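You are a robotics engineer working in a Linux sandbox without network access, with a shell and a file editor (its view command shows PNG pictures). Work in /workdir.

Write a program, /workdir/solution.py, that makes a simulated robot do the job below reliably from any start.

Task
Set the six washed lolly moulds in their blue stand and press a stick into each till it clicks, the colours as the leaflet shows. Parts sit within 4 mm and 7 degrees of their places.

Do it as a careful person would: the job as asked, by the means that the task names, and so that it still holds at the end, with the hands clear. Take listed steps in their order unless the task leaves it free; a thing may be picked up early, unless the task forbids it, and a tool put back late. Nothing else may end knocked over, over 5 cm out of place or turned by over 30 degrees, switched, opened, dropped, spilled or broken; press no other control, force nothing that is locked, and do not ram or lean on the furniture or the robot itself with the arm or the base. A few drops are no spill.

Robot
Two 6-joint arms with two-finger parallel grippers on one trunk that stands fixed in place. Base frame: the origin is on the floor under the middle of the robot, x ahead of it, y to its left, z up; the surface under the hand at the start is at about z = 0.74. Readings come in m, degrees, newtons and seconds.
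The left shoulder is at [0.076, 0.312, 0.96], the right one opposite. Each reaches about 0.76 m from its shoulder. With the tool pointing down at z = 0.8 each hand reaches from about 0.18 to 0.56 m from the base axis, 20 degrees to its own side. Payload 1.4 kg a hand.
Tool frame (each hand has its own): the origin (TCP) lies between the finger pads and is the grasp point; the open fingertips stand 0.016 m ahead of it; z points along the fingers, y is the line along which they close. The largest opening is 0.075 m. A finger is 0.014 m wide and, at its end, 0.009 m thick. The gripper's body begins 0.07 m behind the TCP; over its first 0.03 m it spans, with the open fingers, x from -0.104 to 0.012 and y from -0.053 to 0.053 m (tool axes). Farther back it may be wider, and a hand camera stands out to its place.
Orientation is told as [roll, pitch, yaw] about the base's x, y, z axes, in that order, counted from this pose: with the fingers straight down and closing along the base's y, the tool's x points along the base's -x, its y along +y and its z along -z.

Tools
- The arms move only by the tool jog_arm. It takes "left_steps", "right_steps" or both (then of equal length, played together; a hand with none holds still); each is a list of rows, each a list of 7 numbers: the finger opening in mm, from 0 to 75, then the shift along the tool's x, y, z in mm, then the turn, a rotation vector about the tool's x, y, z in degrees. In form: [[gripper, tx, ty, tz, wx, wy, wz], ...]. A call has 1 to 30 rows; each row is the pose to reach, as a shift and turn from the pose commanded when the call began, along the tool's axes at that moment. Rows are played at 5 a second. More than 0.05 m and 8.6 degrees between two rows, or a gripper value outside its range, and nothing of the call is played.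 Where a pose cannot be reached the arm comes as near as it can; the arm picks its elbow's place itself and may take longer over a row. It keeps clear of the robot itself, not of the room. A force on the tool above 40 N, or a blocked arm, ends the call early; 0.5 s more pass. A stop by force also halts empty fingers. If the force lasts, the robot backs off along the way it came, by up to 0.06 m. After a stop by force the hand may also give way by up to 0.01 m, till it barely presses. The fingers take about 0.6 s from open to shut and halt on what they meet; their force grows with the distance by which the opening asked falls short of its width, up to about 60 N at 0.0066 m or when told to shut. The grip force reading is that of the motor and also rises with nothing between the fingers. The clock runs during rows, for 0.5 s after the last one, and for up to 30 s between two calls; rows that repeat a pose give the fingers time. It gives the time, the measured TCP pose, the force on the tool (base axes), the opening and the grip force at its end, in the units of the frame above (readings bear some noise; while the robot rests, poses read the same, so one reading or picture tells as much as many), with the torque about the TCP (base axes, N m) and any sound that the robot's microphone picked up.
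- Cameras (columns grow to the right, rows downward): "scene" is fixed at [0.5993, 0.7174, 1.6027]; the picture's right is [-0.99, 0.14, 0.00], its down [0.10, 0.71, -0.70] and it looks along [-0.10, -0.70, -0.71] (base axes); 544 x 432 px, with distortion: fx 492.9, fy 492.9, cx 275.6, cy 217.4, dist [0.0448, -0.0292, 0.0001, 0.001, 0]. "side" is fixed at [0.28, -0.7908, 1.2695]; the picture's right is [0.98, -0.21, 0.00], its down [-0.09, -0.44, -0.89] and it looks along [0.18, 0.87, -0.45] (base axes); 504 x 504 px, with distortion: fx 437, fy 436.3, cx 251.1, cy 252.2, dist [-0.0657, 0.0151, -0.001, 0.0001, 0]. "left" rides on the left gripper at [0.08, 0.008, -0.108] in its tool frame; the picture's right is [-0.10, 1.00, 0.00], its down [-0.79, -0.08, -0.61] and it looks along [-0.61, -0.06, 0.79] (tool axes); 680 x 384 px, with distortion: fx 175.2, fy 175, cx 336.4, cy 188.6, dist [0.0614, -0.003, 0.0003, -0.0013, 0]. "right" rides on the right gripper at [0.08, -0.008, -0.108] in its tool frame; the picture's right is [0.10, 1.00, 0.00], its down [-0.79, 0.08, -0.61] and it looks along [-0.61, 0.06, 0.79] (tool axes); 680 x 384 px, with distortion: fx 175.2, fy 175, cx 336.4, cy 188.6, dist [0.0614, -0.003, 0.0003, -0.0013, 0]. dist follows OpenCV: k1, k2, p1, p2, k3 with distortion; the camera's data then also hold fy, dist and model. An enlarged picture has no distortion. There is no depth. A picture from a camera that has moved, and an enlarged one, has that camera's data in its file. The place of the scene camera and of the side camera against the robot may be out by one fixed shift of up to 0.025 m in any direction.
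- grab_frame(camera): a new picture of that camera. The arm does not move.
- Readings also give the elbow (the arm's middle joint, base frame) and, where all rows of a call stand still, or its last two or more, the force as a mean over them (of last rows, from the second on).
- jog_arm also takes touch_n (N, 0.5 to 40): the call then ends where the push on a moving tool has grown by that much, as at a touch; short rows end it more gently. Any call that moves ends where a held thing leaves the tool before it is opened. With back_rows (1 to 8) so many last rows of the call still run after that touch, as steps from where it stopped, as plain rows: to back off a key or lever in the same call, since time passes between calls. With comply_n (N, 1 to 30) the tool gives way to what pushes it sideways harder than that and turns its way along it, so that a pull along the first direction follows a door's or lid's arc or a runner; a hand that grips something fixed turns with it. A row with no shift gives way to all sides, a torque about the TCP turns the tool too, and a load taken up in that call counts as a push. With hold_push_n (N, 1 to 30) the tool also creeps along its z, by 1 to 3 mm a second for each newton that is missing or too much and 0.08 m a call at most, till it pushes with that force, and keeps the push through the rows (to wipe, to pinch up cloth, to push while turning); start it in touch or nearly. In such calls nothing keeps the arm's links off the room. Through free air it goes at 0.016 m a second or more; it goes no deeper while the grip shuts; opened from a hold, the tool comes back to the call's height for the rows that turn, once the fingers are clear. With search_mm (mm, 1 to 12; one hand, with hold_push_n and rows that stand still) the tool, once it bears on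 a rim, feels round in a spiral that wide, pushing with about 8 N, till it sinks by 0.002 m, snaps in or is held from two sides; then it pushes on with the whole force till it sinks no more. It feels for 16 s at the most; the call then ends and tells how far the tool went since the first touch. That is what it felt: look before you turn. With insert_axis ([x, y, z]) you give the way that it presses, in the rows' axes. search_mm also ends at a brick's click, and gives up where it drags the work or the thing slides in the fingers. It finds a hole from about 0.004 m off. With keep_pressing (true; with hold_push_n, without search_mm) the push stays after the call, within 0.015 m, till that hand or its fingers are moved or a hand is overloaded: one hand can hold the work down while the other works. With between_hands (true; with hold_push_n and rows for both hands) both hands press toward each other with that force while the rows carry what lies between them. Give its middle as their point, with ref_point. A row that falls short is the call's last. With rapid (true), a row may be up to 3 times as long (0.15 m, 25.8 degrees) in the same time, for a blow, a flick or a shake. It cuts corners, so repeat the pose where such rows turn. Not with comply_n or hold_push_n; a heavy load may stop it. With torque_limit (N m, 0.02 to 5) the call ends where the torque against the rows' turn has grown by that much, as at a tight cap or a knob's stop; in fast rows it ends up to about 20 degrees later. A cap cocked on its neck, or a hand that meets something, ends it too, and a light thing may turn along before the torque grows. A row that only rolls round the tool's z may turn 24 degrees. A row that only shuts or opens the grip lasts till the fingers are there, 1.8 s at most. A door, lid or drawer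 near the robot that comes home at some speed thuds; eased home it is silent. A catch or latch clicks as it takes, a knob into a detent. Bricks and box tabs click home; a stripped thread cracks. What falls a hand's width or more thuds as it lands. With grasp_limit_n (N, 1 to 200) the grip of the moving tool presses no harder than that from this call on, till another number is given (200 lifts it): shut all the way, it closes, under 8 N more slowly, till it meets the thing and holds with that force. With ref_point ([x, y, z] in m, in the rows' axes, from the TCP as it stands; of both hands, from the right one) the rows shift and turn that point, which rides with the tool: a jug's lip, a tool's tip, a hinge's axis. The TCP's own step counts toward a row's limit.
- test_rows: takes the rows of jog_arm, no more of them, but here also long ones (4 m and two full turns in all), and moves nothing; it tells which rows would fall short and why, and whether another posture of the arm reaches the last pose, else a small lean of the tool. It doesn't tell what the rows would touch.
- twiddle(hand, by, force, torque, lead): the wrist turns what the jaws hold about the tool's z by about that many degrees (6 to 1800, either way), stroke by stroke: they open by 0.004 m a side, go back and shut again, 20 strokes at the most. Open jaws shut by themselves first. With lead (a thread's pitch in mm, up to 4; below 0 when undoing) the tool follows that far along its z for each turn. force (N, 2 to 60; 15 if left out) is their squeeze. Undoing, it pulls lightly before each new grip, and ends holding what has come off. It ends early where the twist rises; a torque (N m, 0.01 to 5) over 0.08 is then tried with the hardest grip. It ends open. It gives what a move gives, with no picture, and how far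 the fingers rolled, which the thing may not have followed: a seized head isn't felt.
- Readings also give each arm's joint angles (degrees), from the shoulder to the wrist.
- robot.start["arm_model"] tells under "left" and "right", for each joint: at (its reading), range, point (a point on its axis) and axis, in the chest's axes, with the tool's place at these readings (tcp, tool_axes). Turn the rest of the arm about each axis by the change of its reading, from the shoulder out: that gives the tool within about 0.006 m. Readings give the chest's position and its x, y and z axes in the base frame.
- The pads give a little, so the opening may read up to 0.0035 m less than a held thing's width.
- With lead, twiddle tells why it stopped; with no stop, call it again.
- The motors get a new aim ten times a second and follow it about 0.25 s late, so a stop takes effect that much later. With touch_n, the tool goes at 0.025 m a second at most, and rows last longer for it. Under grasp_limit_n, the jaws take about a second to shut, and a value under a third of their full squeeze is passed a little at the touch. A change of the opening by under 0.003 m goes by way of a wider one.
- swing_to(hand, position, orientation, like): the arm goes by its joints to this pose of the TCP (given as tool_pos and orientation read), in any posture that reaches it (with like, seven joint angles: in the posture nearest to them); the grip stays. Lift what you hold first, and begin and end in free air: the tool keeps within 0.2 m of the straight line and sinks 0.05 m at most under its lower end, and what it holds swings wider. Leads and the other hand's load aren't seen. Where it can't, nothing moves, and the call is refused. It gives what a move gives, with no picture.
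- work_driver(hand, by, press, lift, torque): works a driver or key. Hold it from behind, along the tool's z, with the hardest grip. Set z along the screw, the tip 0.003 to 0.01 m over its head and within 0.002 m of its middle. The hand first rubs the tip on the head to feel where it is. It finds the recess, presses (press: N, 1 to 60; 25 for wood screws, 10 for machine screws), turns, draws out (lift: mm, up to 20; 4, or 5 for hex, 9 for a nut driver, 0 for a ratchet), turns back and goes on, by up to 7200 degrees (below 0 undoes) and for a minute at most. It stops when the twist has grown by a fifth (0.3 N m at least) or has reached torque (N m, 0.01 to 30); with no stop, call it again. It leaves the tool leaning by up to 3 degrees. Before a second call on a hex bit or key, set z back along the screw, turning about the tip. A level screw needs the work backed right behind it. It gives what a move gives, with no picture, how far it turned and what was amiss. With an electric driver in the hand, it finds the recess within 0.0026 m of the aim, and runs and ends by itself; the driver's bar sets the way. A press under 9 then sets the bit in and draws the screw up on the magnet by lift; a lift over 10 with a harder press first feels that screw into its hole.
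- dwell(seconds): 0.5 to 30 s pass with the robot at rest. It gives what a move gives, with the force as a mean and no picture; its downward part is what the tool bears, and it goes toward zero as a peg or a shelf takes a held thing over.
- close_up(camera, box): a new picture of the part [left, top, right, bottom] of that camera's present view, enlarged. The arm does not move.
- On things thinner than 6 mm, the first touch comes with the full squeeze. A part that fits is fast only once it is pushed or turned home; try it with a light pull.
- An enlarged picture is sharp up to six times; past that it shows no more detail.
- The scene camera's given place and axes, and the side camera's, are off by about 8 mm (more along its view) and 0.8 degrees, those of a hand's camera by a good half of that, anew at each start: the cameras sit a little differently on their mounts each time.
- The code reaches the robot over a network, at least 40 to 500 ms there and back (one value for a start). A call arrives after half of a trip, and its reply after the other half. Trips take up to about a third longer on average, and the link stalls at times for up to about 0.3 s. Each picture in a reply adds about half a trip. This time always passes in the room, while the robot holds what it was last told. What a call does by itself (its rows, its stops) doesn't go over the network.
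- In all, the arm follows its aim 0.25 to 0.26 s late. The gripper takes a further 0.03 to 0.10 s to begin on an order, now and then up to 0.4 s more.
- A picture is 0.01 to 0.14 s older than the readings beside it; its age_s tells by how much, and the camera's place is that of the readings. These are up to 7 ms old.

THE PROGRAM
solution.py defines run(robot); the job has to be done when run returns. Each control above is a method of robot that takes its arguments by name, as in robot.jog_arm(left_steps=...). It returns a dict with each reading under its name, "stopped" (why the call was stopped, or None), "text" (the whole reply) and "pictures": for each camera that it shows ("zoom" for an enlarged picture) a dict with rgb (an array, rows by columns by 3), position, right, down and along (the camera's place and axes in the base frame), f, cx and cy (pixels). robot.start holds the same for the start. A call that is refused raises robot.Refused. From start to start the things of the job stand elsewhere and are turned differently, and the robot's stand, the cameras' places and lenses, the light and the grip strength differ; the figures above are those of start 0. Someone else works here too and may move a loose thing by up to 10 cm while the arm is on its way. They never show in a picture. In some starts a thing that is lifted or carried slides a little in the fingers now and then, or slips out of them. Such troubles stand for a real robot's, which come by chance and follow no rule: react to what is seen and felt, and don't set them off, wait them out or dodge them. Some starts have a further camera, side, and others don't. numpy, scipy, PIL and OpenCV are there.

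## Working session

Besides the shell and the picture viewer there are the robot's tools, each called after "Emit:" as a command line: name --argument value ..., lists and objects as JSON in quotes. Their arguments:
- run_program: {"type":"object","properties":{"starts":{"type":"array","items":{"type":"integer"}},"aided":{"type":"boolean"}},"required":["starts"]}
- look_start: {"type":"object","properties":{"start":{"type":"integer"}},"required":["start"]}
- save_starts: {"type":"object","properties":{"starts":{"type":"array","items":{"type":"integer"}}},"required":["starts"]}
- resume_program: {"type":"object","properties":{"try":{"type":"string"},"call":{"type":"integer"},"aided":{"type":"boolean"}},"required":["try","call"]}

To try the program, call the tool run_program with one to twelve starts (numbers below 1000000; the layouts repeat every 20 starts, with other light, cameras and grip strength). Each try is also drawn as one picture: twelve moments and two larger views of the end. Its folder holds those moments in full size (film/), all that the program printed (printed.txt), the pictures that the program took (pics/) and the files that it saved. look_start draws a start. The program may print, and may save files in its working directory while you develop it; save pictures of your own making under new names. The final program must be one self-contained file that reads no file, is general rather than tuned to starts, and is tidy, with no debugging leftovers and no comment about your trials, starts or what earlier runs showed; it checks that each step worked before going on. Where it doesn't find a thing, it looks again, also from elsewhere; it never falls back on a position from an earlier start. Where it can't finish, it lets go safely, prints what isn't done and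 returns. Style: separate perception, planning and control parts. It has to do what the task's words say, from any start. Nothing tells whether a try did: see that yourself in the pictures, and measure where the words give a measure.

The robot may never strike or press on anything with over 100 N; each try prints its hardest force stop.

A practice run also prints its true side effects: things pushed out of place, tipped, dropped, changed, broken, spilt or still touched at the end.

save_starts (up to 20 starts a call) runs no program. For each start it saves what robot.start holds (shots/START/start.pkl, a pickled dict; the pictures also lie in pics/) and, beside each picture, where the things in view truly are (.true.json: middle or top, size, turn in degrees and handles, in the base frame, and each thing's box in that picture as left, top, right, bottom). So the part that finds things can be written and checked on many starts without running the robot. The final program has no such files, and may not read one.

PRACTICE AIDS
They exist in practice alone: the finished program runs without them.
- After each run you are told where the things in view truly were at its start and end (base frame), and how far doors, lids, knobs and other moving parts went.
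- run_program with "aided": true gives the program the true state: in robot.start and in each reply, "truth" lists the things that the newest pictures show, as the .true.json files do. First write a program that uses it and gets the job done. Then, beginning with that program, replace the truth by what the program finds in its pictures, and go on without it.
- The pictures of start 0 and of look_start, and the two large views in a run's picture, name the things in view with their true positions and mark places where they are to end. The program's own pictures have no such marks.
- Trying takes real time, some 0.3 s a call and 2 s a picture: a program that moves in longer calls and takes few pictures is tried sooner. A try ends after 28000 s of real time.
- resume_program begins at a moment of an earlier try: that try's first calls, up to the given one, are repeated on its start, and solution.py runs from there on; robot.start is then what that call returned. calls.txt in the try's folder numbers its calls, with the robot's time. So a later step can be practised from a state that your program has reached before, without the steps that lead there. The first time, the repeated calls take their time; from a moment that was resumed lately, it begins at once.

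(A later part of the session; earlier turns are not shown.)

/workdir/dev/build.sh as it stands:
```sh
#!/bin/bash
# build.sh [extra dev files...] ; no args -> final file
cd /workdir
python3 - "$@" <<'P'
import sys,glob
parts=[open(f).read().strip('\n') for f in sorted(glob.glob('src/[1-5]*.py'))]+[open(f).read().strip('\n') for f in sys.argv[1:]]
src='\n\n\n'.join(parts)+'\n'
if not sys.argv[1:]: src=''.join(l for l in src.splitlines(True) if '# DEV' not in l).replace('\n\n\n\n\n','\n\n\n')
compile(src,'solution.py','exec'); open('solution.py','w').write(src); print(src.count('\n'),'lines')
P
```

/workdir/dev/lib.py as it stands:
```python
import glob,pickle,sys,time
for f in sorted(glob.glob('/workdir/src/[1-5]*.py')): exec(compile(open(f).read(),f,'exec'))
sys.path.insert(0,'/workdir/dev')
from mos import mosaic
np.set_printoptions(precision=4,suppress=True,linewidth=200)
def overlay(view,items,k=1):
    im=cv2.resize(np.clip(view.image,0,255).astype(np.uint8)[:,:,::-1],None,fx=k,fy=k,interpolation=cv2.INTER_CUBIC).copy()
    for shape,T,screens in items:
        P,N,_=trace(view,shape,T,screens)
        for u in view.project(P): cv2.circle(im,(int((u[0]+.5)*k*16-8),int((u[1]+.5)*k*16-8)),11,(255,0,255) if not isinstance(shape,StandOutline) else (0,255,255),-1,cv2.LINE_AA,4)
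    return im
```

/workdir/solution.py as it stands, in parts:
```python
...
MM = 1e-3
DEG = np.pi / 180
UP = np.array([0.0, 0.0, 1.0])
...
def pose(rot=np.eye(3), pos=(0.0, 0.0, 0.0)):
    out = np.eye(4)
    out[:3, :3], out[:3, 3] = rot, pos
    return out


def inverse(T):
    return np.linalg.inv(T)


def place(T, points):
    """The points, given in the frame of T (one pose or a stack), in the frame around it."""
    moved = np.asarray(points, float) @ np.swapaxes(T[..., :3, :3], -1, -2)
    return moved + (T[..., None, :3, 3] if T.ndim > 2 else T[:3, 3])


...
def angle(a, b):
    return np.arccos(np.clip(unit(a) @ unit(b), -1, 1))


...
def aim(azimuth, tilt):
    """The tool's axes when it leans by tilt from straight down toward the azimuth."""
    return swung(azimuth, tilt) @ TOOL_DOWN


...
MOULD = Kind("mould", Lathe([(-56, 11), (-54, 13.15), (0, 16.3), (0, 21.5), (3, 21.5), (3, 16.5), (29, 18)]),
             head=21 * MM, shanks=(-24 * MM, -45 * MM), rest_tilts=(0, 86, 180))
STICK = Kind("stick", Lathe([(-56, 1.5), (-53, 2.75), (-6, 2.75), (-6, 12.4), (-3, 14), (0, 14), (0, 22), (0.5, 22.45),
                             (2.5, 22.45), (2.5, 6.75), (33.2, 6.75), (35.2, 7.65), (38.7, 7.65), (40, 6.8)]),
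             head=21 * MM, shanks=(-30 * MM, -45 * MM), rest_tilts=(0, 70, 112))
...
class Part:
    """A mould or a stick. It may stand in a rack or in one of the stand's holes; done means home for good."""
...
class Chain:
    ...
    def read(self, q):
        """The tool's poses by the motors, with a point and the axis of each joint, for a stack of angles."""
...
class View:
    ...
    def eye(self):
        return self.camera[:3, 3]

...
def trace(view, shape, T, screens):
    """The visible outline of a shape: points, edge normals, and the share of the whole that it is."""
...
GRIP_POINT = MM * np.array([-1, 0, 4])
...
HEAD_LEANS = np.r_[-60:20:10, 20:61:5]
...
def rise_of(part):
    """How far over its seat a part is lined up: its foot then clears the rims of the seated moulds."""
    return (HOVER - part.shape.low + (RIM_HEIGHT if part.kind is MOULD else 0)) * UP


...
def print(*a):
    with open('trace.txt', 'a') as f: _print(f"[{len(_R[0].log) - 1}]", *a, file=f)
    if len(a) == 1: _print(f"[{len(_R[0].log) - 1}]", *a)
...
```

Emit:
run_program --starts '[111,112,113,114,115,116]' --aided true

```text
start 111: the program ran to its end; ended at 1156 s after 530 calls; force stops 1, the hardest at 42 N; side effects: lolly stick5 is still touched; picture: runs/030_start111/film.png
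truly, at the start (base frame, m): lolly mould middle [0.583, 0.325, 0.771], turned -90.0 degrees; lolly mould middle [0.583, 0.25, 0.771], turned -90.0 degrees; lolly mould middle [0.583, 0.175, 0.771], turned -90.0 degrees; lolly mould middle [0.413, 0.325, 0.771], turned -90.0 degrees; lolly mould middle [0.413, 0.25, 0.771], turned -90.0 degrees; lolly mould middle [0.413, 0.175, 0.771], turned -90.0 degrees; lolly stick middle [0.405, -0.31, 0.802], turned -90.0 degrees; lolly stick middle [0.405, -0.21, 0.802], turned -90.0 degrees; lolly stick middle [0.485, -0.31, 0.802], turned -90.0 degrees; lolly stick middle [0.565, -0.21, 0.802], turned -90.0 degrees; lolly stick middle [0.565, -0.31, 0.802], turned -90.0 degrees; lolly stick middle [0.485, -0.21, 0.802], turned -90.0 degrees
truly, at the end (base frame, m): lolly mould middle [0.452, 0.058, 0.803], turned 135.0 degrees; lolly mould middle [0.449, -0.079, 0.803], turned 131.0 degrees; lolly mould middle [0.521, -0.012, 0.803], turned 138.0 degrees; lolly mould middle [0.451, -0.012, 0.803], turned 164.0 degrees; lolly mould middle [0.52, 0.058, 0.803], turned -131.0 degrees; lolly mould middle [0.52, -0.079, 0.803], turned 44.0 degrees; lolly stick middle [0.52, 0.058, 0.838], turned -23.0 degrees; lolly stick middle [0.521, -0.012, 0.838], turned -96.0 degrees; lolly stick middle [0.52, -0.079, 0.838], turned -99.0 degrees; lolly stick middle [0.452, 0.058, 0.838], turned -62.0 degrees; lolly stick middle [0.451, -0.012, 0.838], turned -72.0 degrees; lolly stick middle [0.754, -0.049, 0.926], turned -157.0 degrees; ice lolly leaflet middle [0.845, 0.039, 0.873], turned -82.0 degrees; mould stand middle [0.486, -0.011, 0.783], turned -90.0 degrees; wooden draining board middle [0.505, -0.01, 0.771], turned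 -90.0 degrees
88] back right mould: the left arm was stopped: stopped in row 3 (left hand): the force on the tool changed by as much as was asked; the commanded pose now lies on the row's line, as far along as the tool got
[124] TEST DROP white mould by left at [ 0.455 -0.084  0.916] row 5/22
[124] back right mould: the left arm was stopped: the held thing left the tool (test)
[407] TEST DROP orange stick by right at [ 0.475 -0.15   0.922] row 3/13
[407] front right stick: the right arm was stopped: the held thing left the tool (test)
[421] front right stick: the right arm was stopped: stopped in row 3 (right hand): the force on the tool changed by as much as was asked; the commanded pose now lies on the row's line, as far along as the tool got
[435] front right stick: the right arm was stopped: stopped in row 1 (right hand): the force on the tool passed its limit at 42 N (the readings are from after the stop); the commanded pose is now the measured one
[440] front right stick: no hand can get at the orange stick
[444] front right stick: no hand can get at the orange stick
[448] front right stick: no hand can get at the orange stick
[500] front right stick: no hand can get at the orange stick
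[516] front right stick: the seat for the orange stick is not where it was expected
[519] front right stick: the seat for the orange stick is not where it was expected
[522] front right stick: the seat for the orange stick is not where it was expected
[523] front right stick: there is no free place for the orange stick
[524] front right stick: there is no free place for the orange stick
[525] front right stick: there is no free place for the orange stick
[526] front right stick: there is no free place for the orange stick
[527] front right stick: there is no free place for the orange stick
[528] front right stick: there is no free place for the orange stick
[529] Traceback (most recent call last):
  File "solution.py", line 1949, in run
    job.do()
    ~~~~~~^^
  File "solution.py", line 1926, in do
    self.fill(*step)
    ~~~~~~~~~^^^^^^^
  File "solution.py", line 1915, in fill
    self.set_down(self.holder)
    ~~~~~~~~~~~~~^^^^^^^^^^^^^
  File "solution.py", line 1783, in set_down
    raise Trouble(f"there is no free place for the {part.name}")
<run_path>.Trouble: there is no free place for the orange stick

[529] Stopped: there is no free place for the orange stick
[530] Could not clear the hands: there is no free place for the orange stick
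[530] Not done: front right stick

start 112: the program ran to its end; ended at 956 s after 464 calls; force stops 0; side effects: none; picture: runs/030_start112/film.png
truly, at the start (base frame, m): lolly mould middle [0.583, 0.325, 0.771], turned -90.0 degrees; lolly mould middle [0.583, 0.25, 0.771], turned -90.0 degrees; lolly mould middle [0.583, 0.175, 0.771], turned -90.0 degrees; lolly mould middle [0.413, 0.325, 0.771], turned -90.0 degrees; lolly mould middle [0.413, 0.25, 0.771], turned -90.0 degrees; lolly mould middle [0.413, 0.175, 0.771], turned -90.0 degrees; lolly stick middle [0.405, -0.31, 0.802], turned -90.0 degrees; lolly stick middle [0.405, -0.21, 0.802], turned -90.0 degrees; lolly stick middle [0.485, -0.31, 0.802], turned -90.0 degrees; lolly stick middle [0.565, -0.21, 0.802], turned -90.0 degrees; lolly stick middle [0.565, -0.31, 0.802], turned -90.0 degrees; lolly stick middle [0.485, -0.21, 0.802], turned -90.0 degrees; mould stand middle [0.485, -0.01, 0.783], turned -90.0 degrees; wooden draining board middle [0.505, -0.01, 0.771], turned -90.0 degrees
truly, at the end (base frame, m): lolly mould middle [0.448, 0.057, 0.803], turned 142.0 degrees; lolly mould middle [0.45, -0.076, 0.803], turned 108.0 degrees; lolly mould middle [0.52, -0.009, 0.803], turned -150.0 degrees; lolly mould middle [0.45, -0.011, 0.803], turned -174.0 degrees; lolly mould middle [0.523, 0.059, 0.803], turned 136.0 degrees; lolly mould middle [0.522, -0.079, 0.803], turned 131.0 degrees; lolly stick middle [0.523, 0.059, 0.838], turned -74.0 degrees; lolly stick middle [0.484, -0.04, 0.834], turned 136.0 degrees; lolly stick middle [0.522, -0.079, 0.838], turned -70.0 degrees; lolly stick middle [0.448, 0.057, 0.838], turned -36.0 degrees; lolly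 stick middle [0.45, -0.011, 0.838], turned -69.0 degrees; lolly stick middle [0.45, -0.076, 0.838], turned -47.0 degrees
[105] TEST DROP white mould by right at [ 0.488 -0.003  0.93 ] row 4/15
[105] back middle mould: the right arm was stopped: the held thing left the tool (test)
[222] TEST DROP white mould by left at [0.433 0.273 0.815] row 3/22
[222] front middle mould: the left arm was stopped: the held thing left the tool (test)
[341] TEST DROP yellow stick by right at [ 0.508 -0.064  0.988] row 6/13
[341] back middle stick: the right arm was stopped: the held thing left the tool (test)
[347] back middle stick: no hand can get at the yellow stick
[351] back middle stick: no hand can get at the yellow stick
[355] back middle stick: no hand can get at the yellow stick
[453] back middle stick: no hand can get at the yellow stick
[457] back middle stick: no hand can get at the yellow stick
[461] back middle stick: no hand can get at the yellow stick
[464] Not done: back middle stick

start 113: the program ran to its end; ended at 1007 s after 505 calls; force stops 0; side effects: none; picture: runs/030_start113/film.png
truly, at the start (base frame, m): lolly mould middle [0.583, 0.325, 0.771], turned -90.0 degrees; lolly mould middle [0.583, 0.25, 0.771], turned -90.0 degrees; lolly mould middle [0.583, 0.175, 0.771], turned -90.0 degrees; lolly mould middle [0.413, 0.325, 0.771], turned -90.0 degrees; lolly mould middle [0.413, 0.25, 0.771], turned -90.0 degrees; lolly mould middle [0.413, 0.175, 0.771], turned -90.0 degrees; lolly stick middle [0.405, -0.31, 0.802], turned -90.0 degrees; lolly stick middle [0.405, -0.21, 0.802], turned -90.0 degrees; lolly stick middle [0.485, -0.31, 0.802], turned -90.0 degrees; lolly stick middle [0.565, -0.21, 0.802], turned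 -90.0 degrees; lolly stick middle [0.565, -0.31, 0.802], turned -90.0 degrees; lolly stick middle [0.485, -0.21, 0.802], turned -90.0 degrees
truly, at the end (base frame, m): lolly mould middle [0.451, 0.057, 0.803], turned 144.0 degrees; lolly mould middle [0.451, -0.076, 0.803], turned 138.0 degrees; lolly mould middle [0.523, -0.009, 0.803], turned 60.0 degrees; lolly mould middle [0.451, -0.009, 0.803], turned 128.0 degrees; lolly mould middle [0.522, 0.058, 0.803], turned -138.0 degrees; lolly mould middle [0.522, -0.077, 0.803], turned -78.0 degrees; lolly stick middle [0.522, 0.058, 0.838], turned -64.0 degrees; lolly stick middle [0.523, -0.009, 0.838], turned -51.0 degrees; lolly stick middle [0.522, -0.077, 0.838], turned 12.0 degrees; lolly stick middle [0.451, 0.057, 0.838], turned -61.0 degrees; lolly stick middle [0.451, -0.009, 0.838], turned -57.0 degrees; lolly stick middle [0.451, -0.076, 0.838], turned -73.0 degrees
[81] TEST DROP white mould by right at [ 0.463 -0.054  0.942] row 5/15
[81] back right mould: the right arm was stopped: the held thing left the tool (test)
[128] TEST DROP white mould by left at [0.414 0.002 0.939] row 19/23
[128] back middle mould: the left arm was stopped: the held thing left the tool (test)
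[161] back middle mould: the white mould is not where it was expected
[170] back middle mould: the white mould has slid in the fingers
[352] TEST DROP purple stick by right at [ 0.504 -0.258  0.939] row 2/12
[352] back right stick: the right arm was stopped: the held thing left the tool (test)
[505] All six moulds stand with their sticks clicked in.

start 114: the program ran to its end; ended at 916 s after 502 calls; force stops 0; side effects: none; picture: runs/030_start114/film.png
truly, at the start (base frame, m): lolly mould middle [0.583, 0.325, 0.771], turned -90.0 degrees; lolly mould middle [0.583, 0.25, 0.771], turned -90.0 degrees; lolly mould middle [0.583, 0.175, 0.771], turned -90.0 degrees; lolly mould middle [0.413, 0.325, 0.771], turned -90.0 degrees; lolly mould middle [0.413, 0.25, 0.771], turned -90.0 degrees; lolly mould middle [0.413, 0.175, 0.771], turned -90.0 degrees; lolly stick middle [0.405, -0.31, 0.802], turned -90.0 degrees; lolly stick middle [0.405, -0.21, 0.802], turned -90.0 degrees; lolly stick middle [0.485, -0.31, 0.802], turned -90.0 degrees; lolly stick middle [0.565, -0.21, 0.802], turned -90.0 degrees; lolly stick middle [0.565, -0.31, 0.802], turned -90.0 degrees; lolly stick middle [0.485, -0.21, 0.802], turned -90.0 degrees
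truly, at the end (base frame, m): lolly mould middle [0.449, 0.057, 0.803], turned 144.0 degrees; lolly mould middle [0.45, -0.076, 0.803], turned 136.0 degrees; lolly mould middle [0.521, -0.012, 0.803], turned 137.0 degrees; lolly mould middle [0.449, -0.01, 0.803], turned 123.0 degrees; lolly mould middle [0.521, 0.057, 0.803], turned -171.0 degrees; lolly mould middle [0.522, -0.076, 0.803], turned 133.0 degrees; lolly stick middle [0.521, 0.057, 0.838], turned -58.0 degrees; lolly stick middle [0.521, -0.012, 0.838], turned -102.0 degrees; lolly stick middle [0.522, -0.076, 0.838], turned -108.0 degrees; lolly stick middle [0.449, 0.057, 0.838], turned -55.0 degrees; lolly stick middle [0.449, -0.01, 0.838], turned -48.0 degrees; lolly stick middle [0.45, -0.076, 0.838], turned -36.0 degrees
[143] TEST DROP white mould by right at [0.48  0.007 0.946] row 4/18
[143] back left mould: the right arm was stopped: the held thing left the tool (test)
[160] back left mould: the right arm was stopped: stopped in row 3 (right hand): the force on the tool changed by as much as was asked; the commanded pose now lies on the row's line, as far along as the tool got
[189] TEST DROP white mould by right at [ 0.461 -0.056  0.959] row 2/18
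[189] back left mould: the right arm was stopped: the held thing left the tool (test)
[397] back left stick: the red stick has slid in the fingers
[423] front right stick: the orange stick has slid in the fingers
[425] TEST DROP orange stick by right at [ 0.456 -0.09   0.983] row 3/8
[425] front right stick: the right arm was stopped: the held thing left the tool (test)
[502] All six moulds stand with their sticks clicked in.

start 115: the program ran to its end; ended at 756 s after 439 calls; force stops 0; side effects: none; picture: runs/030_start115/film.png
truly, at the start (base frame, m): lolly mould middle [0.583, 0.325, 0.771], turned -90.0 degrees; lolly mould middle [0.583, 0.25, 0.771], turned -90.0 degrees; lolly mould middle [0.583, 0.175, 0.771], turned -90.0 degrees; lolly mould middle [0.413, 0.325, 0.771], turned -90.0 degrees; lolly mould middle [0.413, 0.25, 0.771], turned -90.0 degrees; lolly mould middle [0.413, 0.175, 0.771], turned -90.0 degrees; lolly stick middle [0.405, -0.31, 0.802], turned -90.0 degrees; lolly stick middle [0.405, -0.21, 0.802], turned -90.0 degrees; lolly stick middle [0.485, -0.31, 0.802], turned -90.0 degrees; lolly stick middle [0.565, -0.21, 0.802], turned -90.0 degrees; lolly stick middle [0.565, -0.31, 0.802], turned -90.0 degrees; lolly stick middle [0.485, -0.21, 0.802], turned -90.0 degrees; mould stand middle [0.485, -0.01, 0.783], turned -90.0 degrees; wooden draining board middle [0.505, -0.01, 0.771], turned -90.0 degrees
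truly, at the end (base frame, m): lolly mould middle [0.449, 0.057, 0.803], turned 143.0 degrees; lolly mould middle [0.451, -0.076, 0.803], turned -159.0 degrees; lolly mould middle [0.523, -0.008, 0.803], turned 131.0 degrees; lolly mould middle [0.451, -0.008, 0.803], turned 130.0 degrees; lolly mould middle [0.52, 0.059, 0.803], turned -141.0 degrees; lolly mould middle [0.521, -0.076, 0.803], turned -100.0 degrees; lolly stick middle [0.52, 0.059, 0.838], turned -33.0 degrees; lolly stick middle [0.523, -0.008, 0.838], turned -94.0 degrees; lolly stick middle [0.521, -0.076, 0.838], turned -62.0 degrees; lolly stick middle [0.449, 0.057, 0.838], turned -62.0 degrees; lolly stick middle [0.451, -0.008, 0.838], turned -44.0 degrees; lolly stick middle [0.451, -0.076, 0.838], turned -54.0 degrees
[54] TEST DROP white mould by left at [0.411 0.15  0.844] row 3/20
[54] back right mould: the left arm was stopped: the held thing left the tool (test)
[86] TEST DROP white mould by right at [ 0.444 -0.024  0.928] row 3/17
[86] back right mould: the right arm was stopped: the held thing left the tool (test)
[324] TEST DROP yellow stick by right at [ 0.518 -0.006  0.936] row 10/17
[324] back middle stick: the right arm was stopped: the held thing left the tool (test)
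[439] All six moulds stand with their sticks clicked in.

start 116: the program ran to its end; ended at 1310 s after 621 calls; force stops 0; side effects: lolly stick0 on the floor; picture: runs/030_start116/film.png
truly, at the start (base frame, m): lolly mould middle [0.583, 0.325, 0.771], turned -90.0 degrees; lolly mould middle [0.583, 0.25, 0.771], turned -90.0 degrees; lolly mould middle [0.583, 0.175, 0.771], turned -90.0 degrees; lolly mould middle [0.413, 0.325, 0.771], turned -90.0 degrees; lolly mould middle [0.413, 0.25, 0.771], turned -90.0 degrees; lolly mould middle [0.413, 0.175, 0.771], turned -90.0 degrees; lolly stick middle [0.405, -0.31, 0.802], turned -90.0 degrees; lolly stick middle [0.405, -0.21, 0.802], turned -90.0 degrees; lolly stick middle [0.485, -0.31, 0.802], turned -90.0 degrees; lolly stick middle [0.565, -0.21, 0.802], turned -90.0 degrees; lolly stick middle [0.565, -0.31, 0.802], turned -90.0 degrees; lolly stick middle [0.485, -0.21, 0.802], turned -90.0 degrees
truly, at the end (base frame, m): lolly mould middle [0.448, 0.058, 0.803], turned 145.0 degrees; lolly mould middle [0.448, -0.076, 0.803], turned 120.0 degrees; lolly mould middle [0.52, -0.009, 0.803], turned 139.0 degrees; lolly mould middle [0.449, -0.009, 0.803], turned 144.0 degrees; lolly mould middle [0.519, 0.058, 0.803], turned 134.0 degrees; lolly mould middle [0.52, -0.076, 0.803], turned -149.0 degrees; lolly stick middle [0.266, -0.313, 0.018], turned -82.0 degrees; lolly stick middle [0.52, -0.009, 0.838], turned -100.0 degrees; lolly stick middle [0.52, -0.076, 0.838], turned -76.0 degrees; lolly stick middle [0.448, 0.058, 0.838], turned -62.0 degrees; lolly stick middle [0.449, -0.009, 0.838], turned -74.0 degrees; lolly stick middle [0.448, -0.076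, 0.838], turned -41.0 degrees
[210] TEST DROP white mould by left at [0.453 0.219 0.822] row 5/20
[210] front middle mould: the left arm was stopped: the held thing left the tool (test)
[352] TEST DROP red stick by right at [ 0.416 -0.294  0.951] row 2/18
[352] back left stick: the right arm was stopped: the held thing left the tool (test)
[382] back left stick: no loose red stick was found
[416] back left stick: no loose red stick was found
[449] back left stick: no loose red stick was found
[552] back left stick: no loose red stick was found
[585] back left stick: no loose red stick was found
[618] back left stick: no loose red stick was found
[621] Not done: back left stick
```

```bash
cd /workdir; cp solution_026.py solution.py; grep -h "stand moved" runs/0{25,28,29,30}_*/trace.txt | cut -c1-150; grep -c "stand moved" runs/0{25,28,29,30}_*/trace.txt | grep -v ":0"; grep -E "^\[(50[1-9]|51[0-6])\]" runs/030_start111/trace.txt | grep -v check | cut -c1-140; i=$(grep "stand moved" runs/030_start111/trace.txt | head -1 | sed 's/^\[\([0-9]*\)\].*/\1/'); dev/py dev/show.py runs/030_start111 $i 516
```

```text
[274] stand moved [-0.     0.     0.    -0.004 -0.002 -0.002] 0.6274509803921569 0.8693181818181818
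[495] stand moved [-0.001 -0.     0.003  0.01   0.015  0.021] 0.9180327868852459 0.3388888888888889
[502] stand moved [ 0.001  0.003 -0.002 -0.01  -0.01  -0.015] 0.9382716049382716 0.6639344262295082
[516] stand moved [ 0.34  -0.069  0.019 -0.042  0.019 -1.588] 0.6147540983606558 1.0
runs/028_start107/trace.txt:1
runs/030_start111/trace.txt:3
[502] stand 4.7 0.93 0.67
[502] stand moved [ 0.001  0.003 -0.002 -0.01  -0.01  -0.015] 0.9382716049382716 0.6639344262295082
[504] pick orange stick right [ 0.079  0.679 -0.73   0.487 -0.13   0.808]
[506] sight orange stick 0.7 0.76 [-0.3 -3.1  1.7 -3.7  0.4  0. ]
[513] grip 0.0126 0.0135 [-0.1 -0.1 -0.3] [ 0.7 -1.8  0.7 -0.4  0.2 -0.3]
[516] held orange stick 0.95 0.73 [ 1.5  1.3  3.5  1.6 -0.8 -0.1]
[516] stand 0.0 0.0 0.05
[516] stand moved [ 0.34  -0.069  0.019 -0.042  0.019 -1.588] 0.6147540983606558 1.0
[516] mould 0.53 0.68 [ 0.2 -0.9 -1.2  1.2 -0.6 -0. ]
[516] front right stick: the seat for the orange stick is not where it was expected
```

View /workdir/view/a.png

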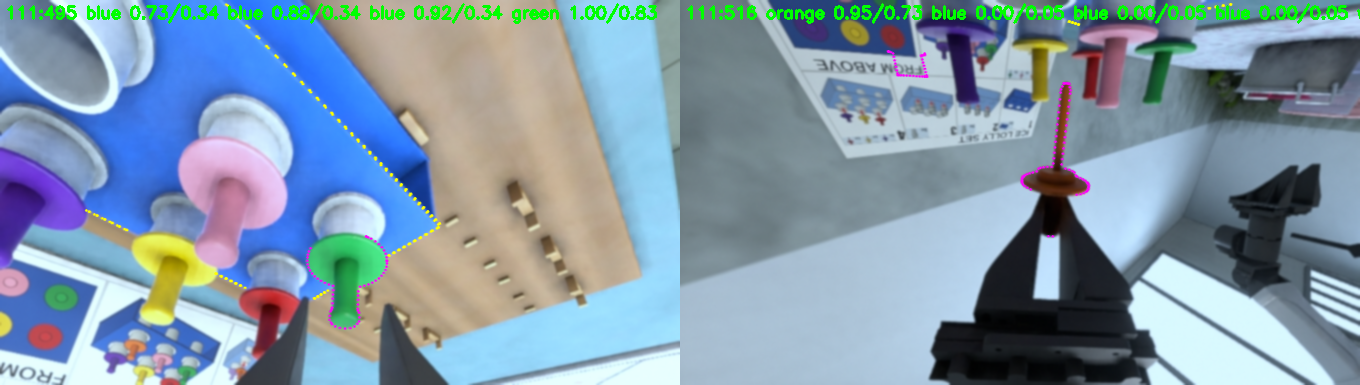

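```bash
cd /workdir; cat > dev/cw.py <<'P'
exec(open('/workdir/dev/cg.py').read().split("def show")[0])
arm=J.arms[1]
for kind in (MOULD,STICK):
  for lean in HEAD_LEANS[6:]:
    grip=inverse(pose(aim(0,lean),21*MM*UP)@pose(pos=-GRIP_POINT)); p=Part(kind,'red',np.eye(4))
    s=place(inverse(arm.mount)@grip,-rise_of(p)); print(lean,round(angle(s,UP)/DEG),end=' | ')
  print()
import glob,re
rows=[]
for d in sorted(glob.glob('runs/01[467]_*')+glob.glob('runs/02[589]_*')+glob.glob('runs/030_*')):
    try: L=open(d+'/trace.txt').read().split('\n')
    except Exception: continue
    for l in L:
        m=re.match(r'\[(\d+)\] mould ([\d.]+) ([\d.]+) ',l)
        if m and (float(m[3])<0.5 or float(m[2])<0.6): rows.append((d[5:8]+d[-4:],m[1],m[2],m[3]))
print(rows)
P
dev/build.sh >/dev/null; dev/py dev/cw.py; cp solution_026.py solution.py; grep "found yellow" runs/030_start112/trace.txt | tail -2;  grep "found orange" runs/030_start111/trace.txt | tail -3
```

```text
[ 1. -0.  0.]
0 18 | 10 23 | 20 28 | 25 30 | 30 32 | 35 34 | 40 36 | 45 39 | 50 41 | 55 43 | 60 45 | 
0 16 | 10 20 | 20 23 | 25 25 | 30 27 | 35 29 | 40 30 | 45 32 | 50 34 | 55 35 | 60 36 | 
[('030t111', '516', '0.53', '0.68'), ('030t111', '519', '0.34', '0.51'), ('030t111', '522', '0.27', '0.61')]
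[39] found yellow stick [ 0.407 -0.212  0.808] [-0.002  0.01   1.   ] True
[345] found yellow stick [ 0.481 -0.03   0.833] [-0.119  0.931  0.346] False
[39] found orange stick [ 0.487 -0.211  0.807] [0.005 0.003 1.   ] True
[413] found orange stick [ 0.481 -0.142  0.796] [-0.055  0.576  0.815] False
```

```bash
cd /workdir; ls; wc -l src/*; cat dev/build.sh; cat dev/ed.py
```

```text
dev
pics
runs
shots
solution.py
solution_015.py
solution_018.py
solution_019.py
solution_023.py
solution_026.py
src
src_008
src_014
src_017
src_019
src_023
src_026
start0
view
  477 src/1_geometry.py
  402 src/2_perception.py
  357 src/3_planning.py
  190 src/4_control.py
  521 src/5_job.py
 1947 total
#!/bin/bash
# build.sh [extra dev files...] ; no args -> final file
cd /workdir
python3 - "$@" <<'P'
import sys,glob
parts=[open(f).read().strip('\n') for f in sorted(glob.glob('src/[1-5]*.py'))]+[open(f).read().strip('\n') for f in sys.argv[1:]]
src='\n\n\n'.join(parts)+'\n'
if not sys.argv[1:]: src=''.join(l for l in src.splitlines(True) if '# DEV' not in l).replace('\n\n\n\n\n','\n\n\n')
compile(src,'solution.py','exec'); open('solution.py','w').write(src); print(src.count('\n'),'lines')
P
def sub(f,a,b,n=1):
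    s=open(f).read(); assert s.count(a)>=1,(f,a); open(f,'w').write(s.replace(a,b) if n==0 else s.replace(a,b,n))
def between(f,a,b,new):
    s=open(f).read(); i=s.index(a); j=s.index(b,i+1) if b else len(s); open(f,'w').write(s[:i]+new+s[j:])
g,p,pl,c,j=['/workdir/src/'+x for x in('1_geometry.py','2_perception.py','3_planning.py','4_control.py','5_job.py')]
w='/workdir/dev/wrap.py'
```

```bash
cd /workdir; cat src/5_job.py
```

```text
# ======================================================================================
# The job
# ======================================================================================

HOLE_NAMES = [f"{row} {side}" for row, side in product(("back", "front"), ("left", "middle", "right"))]
STAND_SPOTS = ((0.46, 0.08), (0.46, 0.25), (0.56, 0.0), (0.36, 0.1), (0.46, -0.05))
SEARCH_SPOTS = ((0.48, 0.25), (0.48, -0.25), (0.48, 0.0), (0.6, 0.14), (0.6, -0.14), (0.34, 0.14), (0.34, -0.14),
                (0.40, 0.42), (0.40, -0.42), (0.58, 0.38), (0.58, -0.38))
CALIBRATION_VIEWS = ((0.13, 0, 45, 0), (0.15, 25, 30, 45), (0.15, -25, 35, -45), (0.20, 0, 15, 0))
OTHER_SIDES = (0, 35, -35, 60, -60)
ATTEMPTS = 10
ROUNDS = 2
TOUCH = 20
PULL = 12 * MM
STAND_PLAY = 4 * MM
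ARM_RANGE = 0.7


def dg(A, B): return (gap(A, B) / np.r_[[MM] * 3, [DEG] * 3]).round(1)  # DEV


class Unavailable(Trouble):
    """A part is nowhere to be seen, or no hand can get at it."""


class Job:
    def __init__(self, robot):
        self.arms = left, right = Arm(robot, "left"), Arm(robot, "right")
        left.partner, right.partner = right, left
        self.scene = Scene([arm.chain.points[0] for arm in self.arms])
        self.last_seen = []
        self.failed_grasps = []
        self.attempt = 0

    # ---- getting about ----

    @property
    def holder(self):
        return next((arm for arm in self.arms if arm.part), None)

    def nearest_arm(self, point):
        return min(self.arms, key=lambda arm: np.linalg.norm(arm.chain.points[0] - point))

    def travel(self, arm, goal):
        route = plan_route(arm, self.scene, goal, arm.partner.carried(arm.partner.tool))
        if route is None:
            raise Trouble(f"the {arm.side} arm has no clear way")
        arm.travel(route)

    def park(self, arm):
        goal = plan_park(arm)
        if np.linalg.norm(arm.tool[:3, 3] - goal[:3, 3]) > 0.06:
            self.travel(arm, goal)

    def go_alone(self, arm, goal):
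        """Travel with the other arm out of the way."""
        self.park(arm.partner)
        self.travel(arm, goal)

    def face(self, arm, target, distance, *attitude):
        """Bring a hand's camera to face the target. Tells whether it could."""
        goal = plan_view(arm, self.scene, target, distance, *attitude)
        if goal is not None:
            self.go_alone(arm, goal)
            if arm.opening != WIDE_OPEN and not arm.part:
                arm.set_fingers(WIDE_OPEN)
        return goal is not None

    # ---- getting to know the room ----

    def screens(self, arm, *without):
        return self.scene.bodies(*without) + hand_bodies(arm.partner.width, arm.partner.tool)

    def first_sight(self, arm):
        """Find the fingers and then the stand in a hand's camera."""
        side, fingers_found = np.sign(arm.chain.points[0, 1]), False
        for x, y in STAND_SPOTS:
            if self.face(arm, np.array([x, side * y, SURFACE_HEIGHT]), 0.26, 0, 10):
                arm.gains = white_balance(arm.look().image)
                fingers_found = fingers_found or arm.find_fingers()
                fit = fingers_found and find_stand(arm.look(place(arm.tool, grid((-0.1, 0.1), (-0.2, 0.2), (0.22,)))))
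                if fit:
                    return fit
        raise Trouble(f"the {arm.side} camera found no {'stand' if fingers_found else 'fingers'}")

    def learn_from(self, arm, distance, *attitude):
        """Calibrate an arm on one more view of the stand. Tells whether the stand was in its place."""
        stand = self.scene.stand
        if not self.face(arm, stand.pose[:3, 3], distance, *attitude):
            return False
        fit = locate_stand(arm.look(cloud([stand])), stand.pose, spread(8, 2), span=18 * MM)
        print("calib", arm.side, round(fit.support, 2), round(fit.seen, 2), dg(stand.pose, fit.pose))  # DEV
        if fit.good():
            arm.learn(fit, stand.pose)
        return fit.good()

    def calibrate(self):
        """Fit the errors of both arms to views of the stand, which has to stay in its place meanwhile."""
        for _ in range(3):
            self.scene.stand, counts = None, []
            for arm in self.arms:
                arm.chain.unlearn()
                fit = self.first_sight(arm)
                self.scene.stand = self.scene.stand or Body(STAND, aligned(fit.pose, UP))
                arm.learn(fit, self.scene.stand.pose)
                counts.append(sum(self.learn_from(arm, *view) for view in CALIBRATION_VIEWS))
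            if min(counts) >= 3 and self.learn_from(self.arms[0], 0.12, -20, 60):
                return
        raise Trouble("the arms could not be calibrated on the stand")

    def leaflet_views(self):
        """Pictures of what stands behind the work: wide ones, each followed by close ones of its blue patches."""
        for z, y in product((0.1, 0.03), (-0.1, 0.1, -0.3, 0.3)):
            target = np.array([0.82, y, self.scene.floor + z])
            arm = self.nearest_arm(target)
            if self.face(arm, target, 0.33, 0, 60):
                wide = arm.look(target + grid((0,), (-0.3, 0.3), (-0.22, 0.12)))
                yield wide
                for field in blue_fields(wide):
                    yield arm.look(np.array([wide.eye + 0.4 * wide.ray(pixel) for pixel in field[:, 0]]))

    def read_leaflet(self):
        for view in self.leaflet_views():
            self.scene.colours = read_plan(view)
            print("leaflet", self.scene.colours)  # DEV
            if self.scene.colours:
                return
        raise Trouble("the leaflet could not be read")

    # ---- keeping track of the parts ----

    def forget(self, part):
        """Note that a part is no longer where it was thought to be."""
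        self.scene.parts.remove(part)
        self.last_seen.insert(0, tuple(part.pose[:2, 3]))

    def check_stand(self, arm, view):
        """Follow the stand if the picture shows it away from its place."""
        scene, screens = self.scene, self.screens(arm, self.scene.stand)
        known, holes = scene.stand.pose, scene.open_holes()
        fit = locate_stand(view, known, spread(2, 0.3), holes, screens)
        moved = np.linalg.norm(place(fit.pose, HOLES) - place(known, HOLES), axis=1).max()
        print("stand", round(moved / MM, 1), round(fit.support, 2), round(fit.seen, 2))  # DEV
        if fit.good(0.75, 0.1) and moved < STAND_PLAY:
            return
        rough = locate_stand(view, known, spread(10, 1, 3, 2), holes, screens, 30 * MM).pose
        seated = [part for part in scene.parts if part.hole is not None]
        riding = [Body(part.shape, rough @ inverse(known) @ part.pose) for part in seated]
        fit = locate_stand(view, rough, spread(2, 0.3), holes, self.screens(arm, scene.stand, *seated) + riding)
        fit = fit if fit.good(0.8, 0.3) else find_stand(view, holes)
        if fit:
            print("stand moved", gap(known, fit.pose), fit.support, fit.seen)  # DEV
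            scene.move_stand(fit.pose, [hand.part for hand in self.arms])

    def check_parts(self, arm, view, spot):
        """Correct the parts that are in plain sight round a spot, and forget those that are gone."""
        for part in list(self.scene.parts):
            away = np.linalg.norm((part.pose[:3, 3] - spot)[:2])
            if away < 0.13 and part is not arm.partner.part:
                fit = locate_part(view, part, self.screens(arm, part))
                print("check", part.name, round(fit.support, 2), round(fit.seen, 2), dg(part.pose, fit.pose))  # DEV
                if fit.seen > (0.3 if part.setbacks else 0.7) and fit.support < (0.35 if part.done else 0.6):
                    self.forget(part)
                elif fit.good(0.7, 0.7) and away < 0.05 and not part.done:
                    part.pose = fit.pose

    def find_missing(self, arm, view, spot, fallen):
        """Take up the missing parts that the picture shows in the stand's holes or round a spot."""
        scene = self.scene

        def in_area(point):
            return (np.linalg.norm((point - spot)[:2]) < 0.22 and
                    np.linalg.norm((point - self.nearest_arm(point).chain.points[0])[:2]) < ARM_RANGE)

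        for kind, colour, _ in scene.missing() if fallen else ():
            for hole in scene.free_seats(kind):
                part = Part(kind, colour, scene.seat(kind, hole), hole, done=kind is MOULD)
                fit = locate_part(view, part, self.screens(arm))
                if scene.lacks(colour) and fit.good(0.75, 0.6) and within(part.pose, fit.pose, 10 * MM, 15 * DEG):
                    print("found seated", part.name, hole, dg(part.pose, fit.pose))  # DEV
                    part.pose = part.pose if part.done else fit.pose
                    scene.parts.append(part)
        for kind, colour, count in scene.missing():
            found = find_parts(view, kind, colour, scene.floor, self.screens(arm), in_area, count, fallen)
            for part in found: print("found", part.name, place(inverse(scene.stand.pose), part.pose[:3, 3]) + (.485, -.01, .816), part.pose[:3, 2], part.racked)  # DEV
            scene.parts += found

    def survey(self, x, y, distance=0.24, fallen=True):
        """Look down on a spot, on each attempt from another side, and bring the scene there up to date."""
        spot = np.array([x, y, self.scene.floor + 0.03])
        arm = self.holder.partner if self.holder else self.nearest_arm(spot)
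        beyond = 0.03 * unit((spot - arm.chain.points[0]) * (1, 1, 0))
        if not self.face(arm, spot + beyond, distance, OTHER_SIDES[self.attempt % len(OTHER_SIDES)], 12):
            return
        view = arm.look(spot + grid((-0.15, 0.15), (-0.17, 0.17), (0,)))
        if np.linalg.norm((spot - self.scene.stand.pose[:3, 3])[:2]) < 0.1:
            self.check_stand(arm, view)
        self.check_parts(arm, view, spot)
        self.find_missing(arm, view, spot, fallen)

    def survey_stand(self):
        self.survey(*self.scene.stand.pose[:2, 3], 0.2)

    def search(self, colours, fallen=True):
        """Look over the table, first where a part went missing, until no part of these colours is missing."""
        spots, self.last_seen = self.last_seen[:2], []
        spots += (sorted(SEARCH_SPOTS, key=lambda spot: np.linalg.norm(np.subtract(spot, spots[0]))) if spots
                  else SEARCH_SPOTS)
        for x, y in spots:
            if any(map(self.scene.lacks, colours)):
                self.survey(x, y, fallen=fallen)

    def choose(self, kind, hole):
        """The part that is next for a hole, freshly seen; None if the hole turns out to be done."""
        scene = self.scene
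        colour = "white" if kind is MOULD else scene.colours[hole]
        if self.attempt:
            self.survey_stand()
        for _ in range(3):
            if self.last_seen or not scene.loose(colour):
                self.search([colour])
            if (kind, hole) not in scene.undone():
                return None
            if not scene.loose(colour):
                raise Unavailable(f"no loose {colour} {kind.name} was found")
            part = scene.loose(colour)[0]
            self.survey(*part.pose[:2, 3], 0.18)
            if part in scene.parts:
                return part
        raise Trouble(f"two looks do not agree on a {colour} {kind.name}")

    # ---- close looks ----

    def sight(self, arm, part):
        """Correct the pose of a part that the hand is about to grip."""
        view, screens, giver = arm.look(cloud([part])), self.screens(arm, part), arm.partner
        fit = locate_held(view, part, giver.tool, screens) if part is giver.part else locate_part(view, part, screens)
        print("sight", part.name, round(fit.support, 2), round(fit.seen, 2), dg(part.pose, fit.pose))  # DEV
        if not fit.good():
            if part is not giver.part:
                self.forget(part)
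                self.find_missing(arm, view, part.pose[:3, 3], fallen=True)
            raise Trouble(f"the {part.name} is not where it was expected")
        expected, part.pose = part.pose, fit.pose
        if part is giver.part and not within(expected, fit.pose, 10 * MM, 12 * DEG):
            giver.hold(part)
            raise Trouble(f"the {part.name} has slid in the fingers")

    def sight_held(self, arm, view):
        """Correct how the held part sits in the fingers. Tells whether it was seen."""
        part = arm.part
        fit = locate_held(view, part, arm.tool, self.screens(arm, part))
        print("held", part.name, round(fit.support, 2), round(fit.seen, 2), dg(part.pose, fit.pose))  # DEV
        if fit.good():
            part.pose = fit.pose
            arm.hold(part)
        return fit.good()

    def look_at_hole(self, arm, hole, *also):
        region = place(self.scene.stand.pose, HOLES[hole] + grid((-0.06, 0.06), (-0.07, 0.07), (0, 0.05)))
        return arm.look(np.vstack([region, cloud(also)]))

    def sight_seat(self, arm, view, kind, hole):
        """Where the picture shows the seat for a part: a hole of the stand, or the rim of the mould in it."""
        scene, mould = self.scene, self.scene.seated(MOULD, hole)
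        if kind is STICK:
            fit = locate_part(view, mould, self.screens(arm, mould))
            print("mould", round(fit.support, 2), round(fit.seen, 2), dg(mould.pose, fit.pose))  # DEV
            return place(fit.pose, RIM_HEIGHT * UP) if fit.good() else None
        fit = locate_stand(view, scene.stand.pose, spread(2, 0.3), scene.open_holes(), self.screens(arm, scene.stand))
        print("stand", round(fit.support, 2), round(fit.seen, 2), dg(scene.stand.pose, fit.pose))  # DEV
        return place(fit.pose, HOLES[hole]) if fit.good(0.6, 0.1) else None

    # ---- handling ----

    def take(self, grasp, part):
        """From the stand-off, go round a part and grip it. If that fails, back off."""
        arm, start = grasp.arm, grasp.arm.tool
        try:
            for _ in range(3):
                self.sight(arm, part)
                start = backed(part.pose @ grasp.tool)
                off = np.linalg.norm(gap(arm.tool, start)[:3])
                if off > 4 * MM:
                    arm.go(start)
                if off < 9 * MM:
                    break
            goal = part.pose @ grasp.tool
            arm.go(goal, touch_n=TOUCH)
            arm.settle(goal)
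            arm.shut(gently=True)
            expected = 2 * part.shape.radius(grip_height(inverse(grasp.tool)))
            print("grip", arm.width, round(expected, 4), arm.force, dg(goal, arm.tool))  # DEV
            if not max(expected - 4.5 * MM, EMPTY) < arm.width < expected + 3 * MM:
                raise Trouble(f"the fingers did not close on the {part.name}")
        except Trouble:
            arm.set_fingers(grasp.opening)
            arm.back_off(start)
            raise
        arm.hold(part)

    def release(self, arm):
        """Open the fingers and draw the hand back."""
        opening = opening_for(arm.part.kind, grip_height(arm.grip))
        arm.part = None
        arm.set_fingers(opening)
        arm.back_off(arm.tool)

    def grip(self, part, hole):
        """Grip a loose part with the hand that suits, and give that arm."""
        grasp = plan_pick(self.arms, self.scene, part, hole, self.failed_grasps)
        if grasp is None:
            part.setbacks += 1
            raise Unavailable(f"no hand can get at the {part.name}")
        arm, goal = grasp.arm, part.pose @ grasp.tool
        print("pick", part.name, arm.side, goal[:3, 2:].T.ravel())  # DEV
        arm.opening = grasp.opening
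        try:
            self.go_alone(arm, backed(goal))
            self.take(grasp, part)
        except Trouble:
            if self.attempt or part in self.scene.parts:
                self.failed_grasps.append(goal)
            raise
        return arm

    def lift(self, arm):
        part = arm.part
        part.racked, part.hole = False, None
        arm.go(shifted(arm.tool, lift_of(part)), pace=0.4)

    def pass_on(self, giver, hole):
        taker, part = giver.partner, giver.part
        meeting = plan_meeting(giver, taker, self.scene, hole)
        if meeting is None:
            self.set_down(giver)
            raise Trouble(f"the hands cannot pass the {part.name}")
        offer, grasp = meeting
        print("meet", offer[:3, 2:].T.ravel(), (offer @ giver.grip @ grasp.tool)[:3, 2:].T.ravel())  # DEV
        self.go_alone(giver, offer)
        taker.opening = grasp.opening
        self.travel(taker, backed(part.pose @ grasp.tool))
        self.take(grasp, part)
        self.release(giver)
        self.park(giver)

    def set_down(self, arm):
        """Lay the held part on a free place of the board."""
        part, tool = arm.part, plan_set_down(arm, self.scene)
        if tool is None:
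            raise Trouble(f"there is no free place for the {part.name}")
        self.go_alone(arm, shifted(tool, 0.07 * UP))
        arm.reach(shifted(tool, -2 * MM * UP), touch_n=TOUCH / 2)
        self.release(arm)
        self.forget(part)

    def line_up(self, arm, hole):
        """Hold the part straight over its seat, and give the tool's pose for when it is in."""
        part = arm.part
        for _ in range(3):
            view = self.look_at_hole(arm, hole, part)
            if not self.sight_held(arm, view):
                raise Trouble(f"the {part.name} is not seen in the hand")
            self.check_stand(arm, view)
            seat = self.sight_seat(arm, view, part.kind, hole)
            if seat is None:
                self.survey_stand()
                raise Trouble(f"the seat for the {part.name} is not where it was expected")
            down = pose(aligned(part.pose, self.scene.stand.pose[:3, 2])[:3, :3], seat) @ inverse(arm.grip)
            above = shifted(down, rise_of(part))
            if not within(arm.tool, above, 15 * MM, 8 * DEG):
                break
            close = within(arm.tool, above, 6 * MM, 4 * DEG)
            arm.go(above)
            if close:
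                return down
        raise Trouble(f"the {part.name} has slid in the fingers")

    def holds_fast(self, arm, hole):
        """Pull the held stick up a little: whether its mould comes along. If it does, both are set back."""
        start, mould = arm.tool, self.scene.seated(MOULD, hole)
        arm.go(shifted(start, PULL * UP))
        view, screens = self.look_at_hole(arm, hole), self.screens(arm, mould)
        guesses = mould.pose, shifted(mould.pose, (arm.tool[2, 3] - start[2, 3]) * UP)
        stayed, came = (refine(view, mould.seen_shape, mould.colour, guess, spread(2, 1), screens) for guess in guesses)
        print("pull", stayed.support, came.support, came.seen)  # DEV
        fast = came.support > max(stayed.support, 0.5)
        if fast:
            arm.reach(start, touch_n=TOUCH / 2)
        return fast

    def press(self, arm, down, hole):
        """Push a stick home in small steps until it clicks."""
        for depth in (0, 2, 4, 6, 8):
            reply = arm.reach(shifted(down, -depth * MM * UP), touch_n=TOUCH)
            print("press", depth, dg(down, arm.tool), arm.force)  # DEV
            if arm.snapped:
                return
            if reply["stopped"]:
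                break
        if arm.has_lost or not self.holds_fast(arm, hole):
            raise Trouble(f"the {arm.part.name} did not click")

    def leave(self, arm, hole):
        """Let go of a part in its hole, and see that it sits there."""
        part = arm.part
        self.release(arm)
        part.pose, part.hole = self.scene.seat(part.kind, hole), hole
        view = self.look_at_hole(arm, hole)
        self.check_stand(arm, view)
        fit = locate_part(view, part, self.screens(arm, part))
        print("home", part.name, round(fit.support, 2), round(fit.seen, 2), dg(part.pose, fit.pose))  # DEV
        part.done = fit.good(0.55) and within(part.pose, fit.pose, 8 * MM, 7 * DEG)
        if not part.done:
            self.forget(part)
            raise Trouble(f"the {part.name} is not seated")

    def put(self, arm, seat, hole):
        part, rise = arm.part, rise_of(arm.part)
        self.go_alone(arm, shifted(seat, rise) @ inverse(arm.grip))
        down = self.line_up(arm, hole)
        arm.snapped = False
        try:
            arm.go(shifted(down, 14 * MM * UP), touch_n=TOUCH)
            arm.settle(shifted(down, 14 * MM * UP))
            if part.kind is STICK:
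                self.press(arm, down, hole)
            else:
                arm.reach(down, touch_n=TOUCH / 2)
                print("down", dg(down, arm.tool), arm.force)  # DEV
        except Trouble:
            if arm.has_lost:
                self.forget(part)
                self.release(arm)
            else:
                arm.reach(shifted(down, rise))
            raise
        self.leave(arm, hole)

    # ---- the whole ----

    def advance(self, kind, hole):
        """Bring a part home from wherever it is now."""
        if not self.holder:
            part = self.choose(kind, hole)
            if part is None:
                return
            arm = self.grip(part, hole)
            if part.hole == hole and self.holds_fast(arm, hole):
                return self.leave(arm, hole)
            self.lift(arm)
        for _ in range(3):
            seat = plan_put(self.holder, self.scene, hole)
            if seat is not None:
                return self.put(self.holder, seat, hole)
            self.pass_on(self.holder, hole)
        raise Trouble(f"no hand can put the {kind.name} in")

    def note_losses(self):
        for arm in self.arms:
            if arm.part:
                arm.shut()
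            if arm.has_lost:
                self.forget(arm.part)
                arm.part = None

    def fill(self, kind, hole):
        """Try for a hole until it is done. A part that keeps failing is put down and gripped anew."""
        self.failed_grasps, in_hand, unavailable = [], 0, 0
        for self.attempt in range(ATTEMPTS):
            if unavailable == 3 or (kind is STICK and not self.scene.seated(MOULD, hole)):
                break
            try:
                if in_hand >= 3:
                    self.set_down(self.holder)
                return self.advance(kind, hole)
            except Trouble as trouble:
                print(f"{HOLE_NAMES[hole]} {kind.name}: {trouble}")
                self.note_losses()
                in_hand = in_hand + 1 if self.holder else 0
                unavailable += isinstance(trouble, Unavailable)
        if self.holder:
            self.set_down(self.holder)

    def do(self):
        self.calibrate()
        self.search(("white",) + STICK_COLOURS, fallen=False)
        self.scene.note_racks()
        self.scene.note_cradles()
        self.read_leaflet()
        for _ in range(ROUNDS):
            for step in self.scene.undone():
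                if step in self.scene.undone():
                    self.fill(*step)
            self.attempt = 0
            self.survey_stand()
            if not self.scene.undone():
                return

    def finish(self):
        """Put down what is still held, take the hands away and tell what is not done."""
        try:
            self.note_losses()
            if self.holder:
                self.set_down(self.holder)
            for arm in self.arms:
                self.park(arm)
        except Trouble as trouble:
            print(f"Could not clear the hands: {trouble}")
        undone = [f"{HOLE_NAMES[hole]} {kind.name}" for kind, hole in self.scene.undone()]
        print(f"Not done: {', '.join(undone)}" if undone else "All six moulds stand with their sticks clicked in.")


def run(robot):
    job = Job(robot)
    try:
        job.do()
    except Exception as trouble:
        print(_tb.format_exc())  # DEV
        print(f"Stopped: {trouble}")
    job.finish()
```

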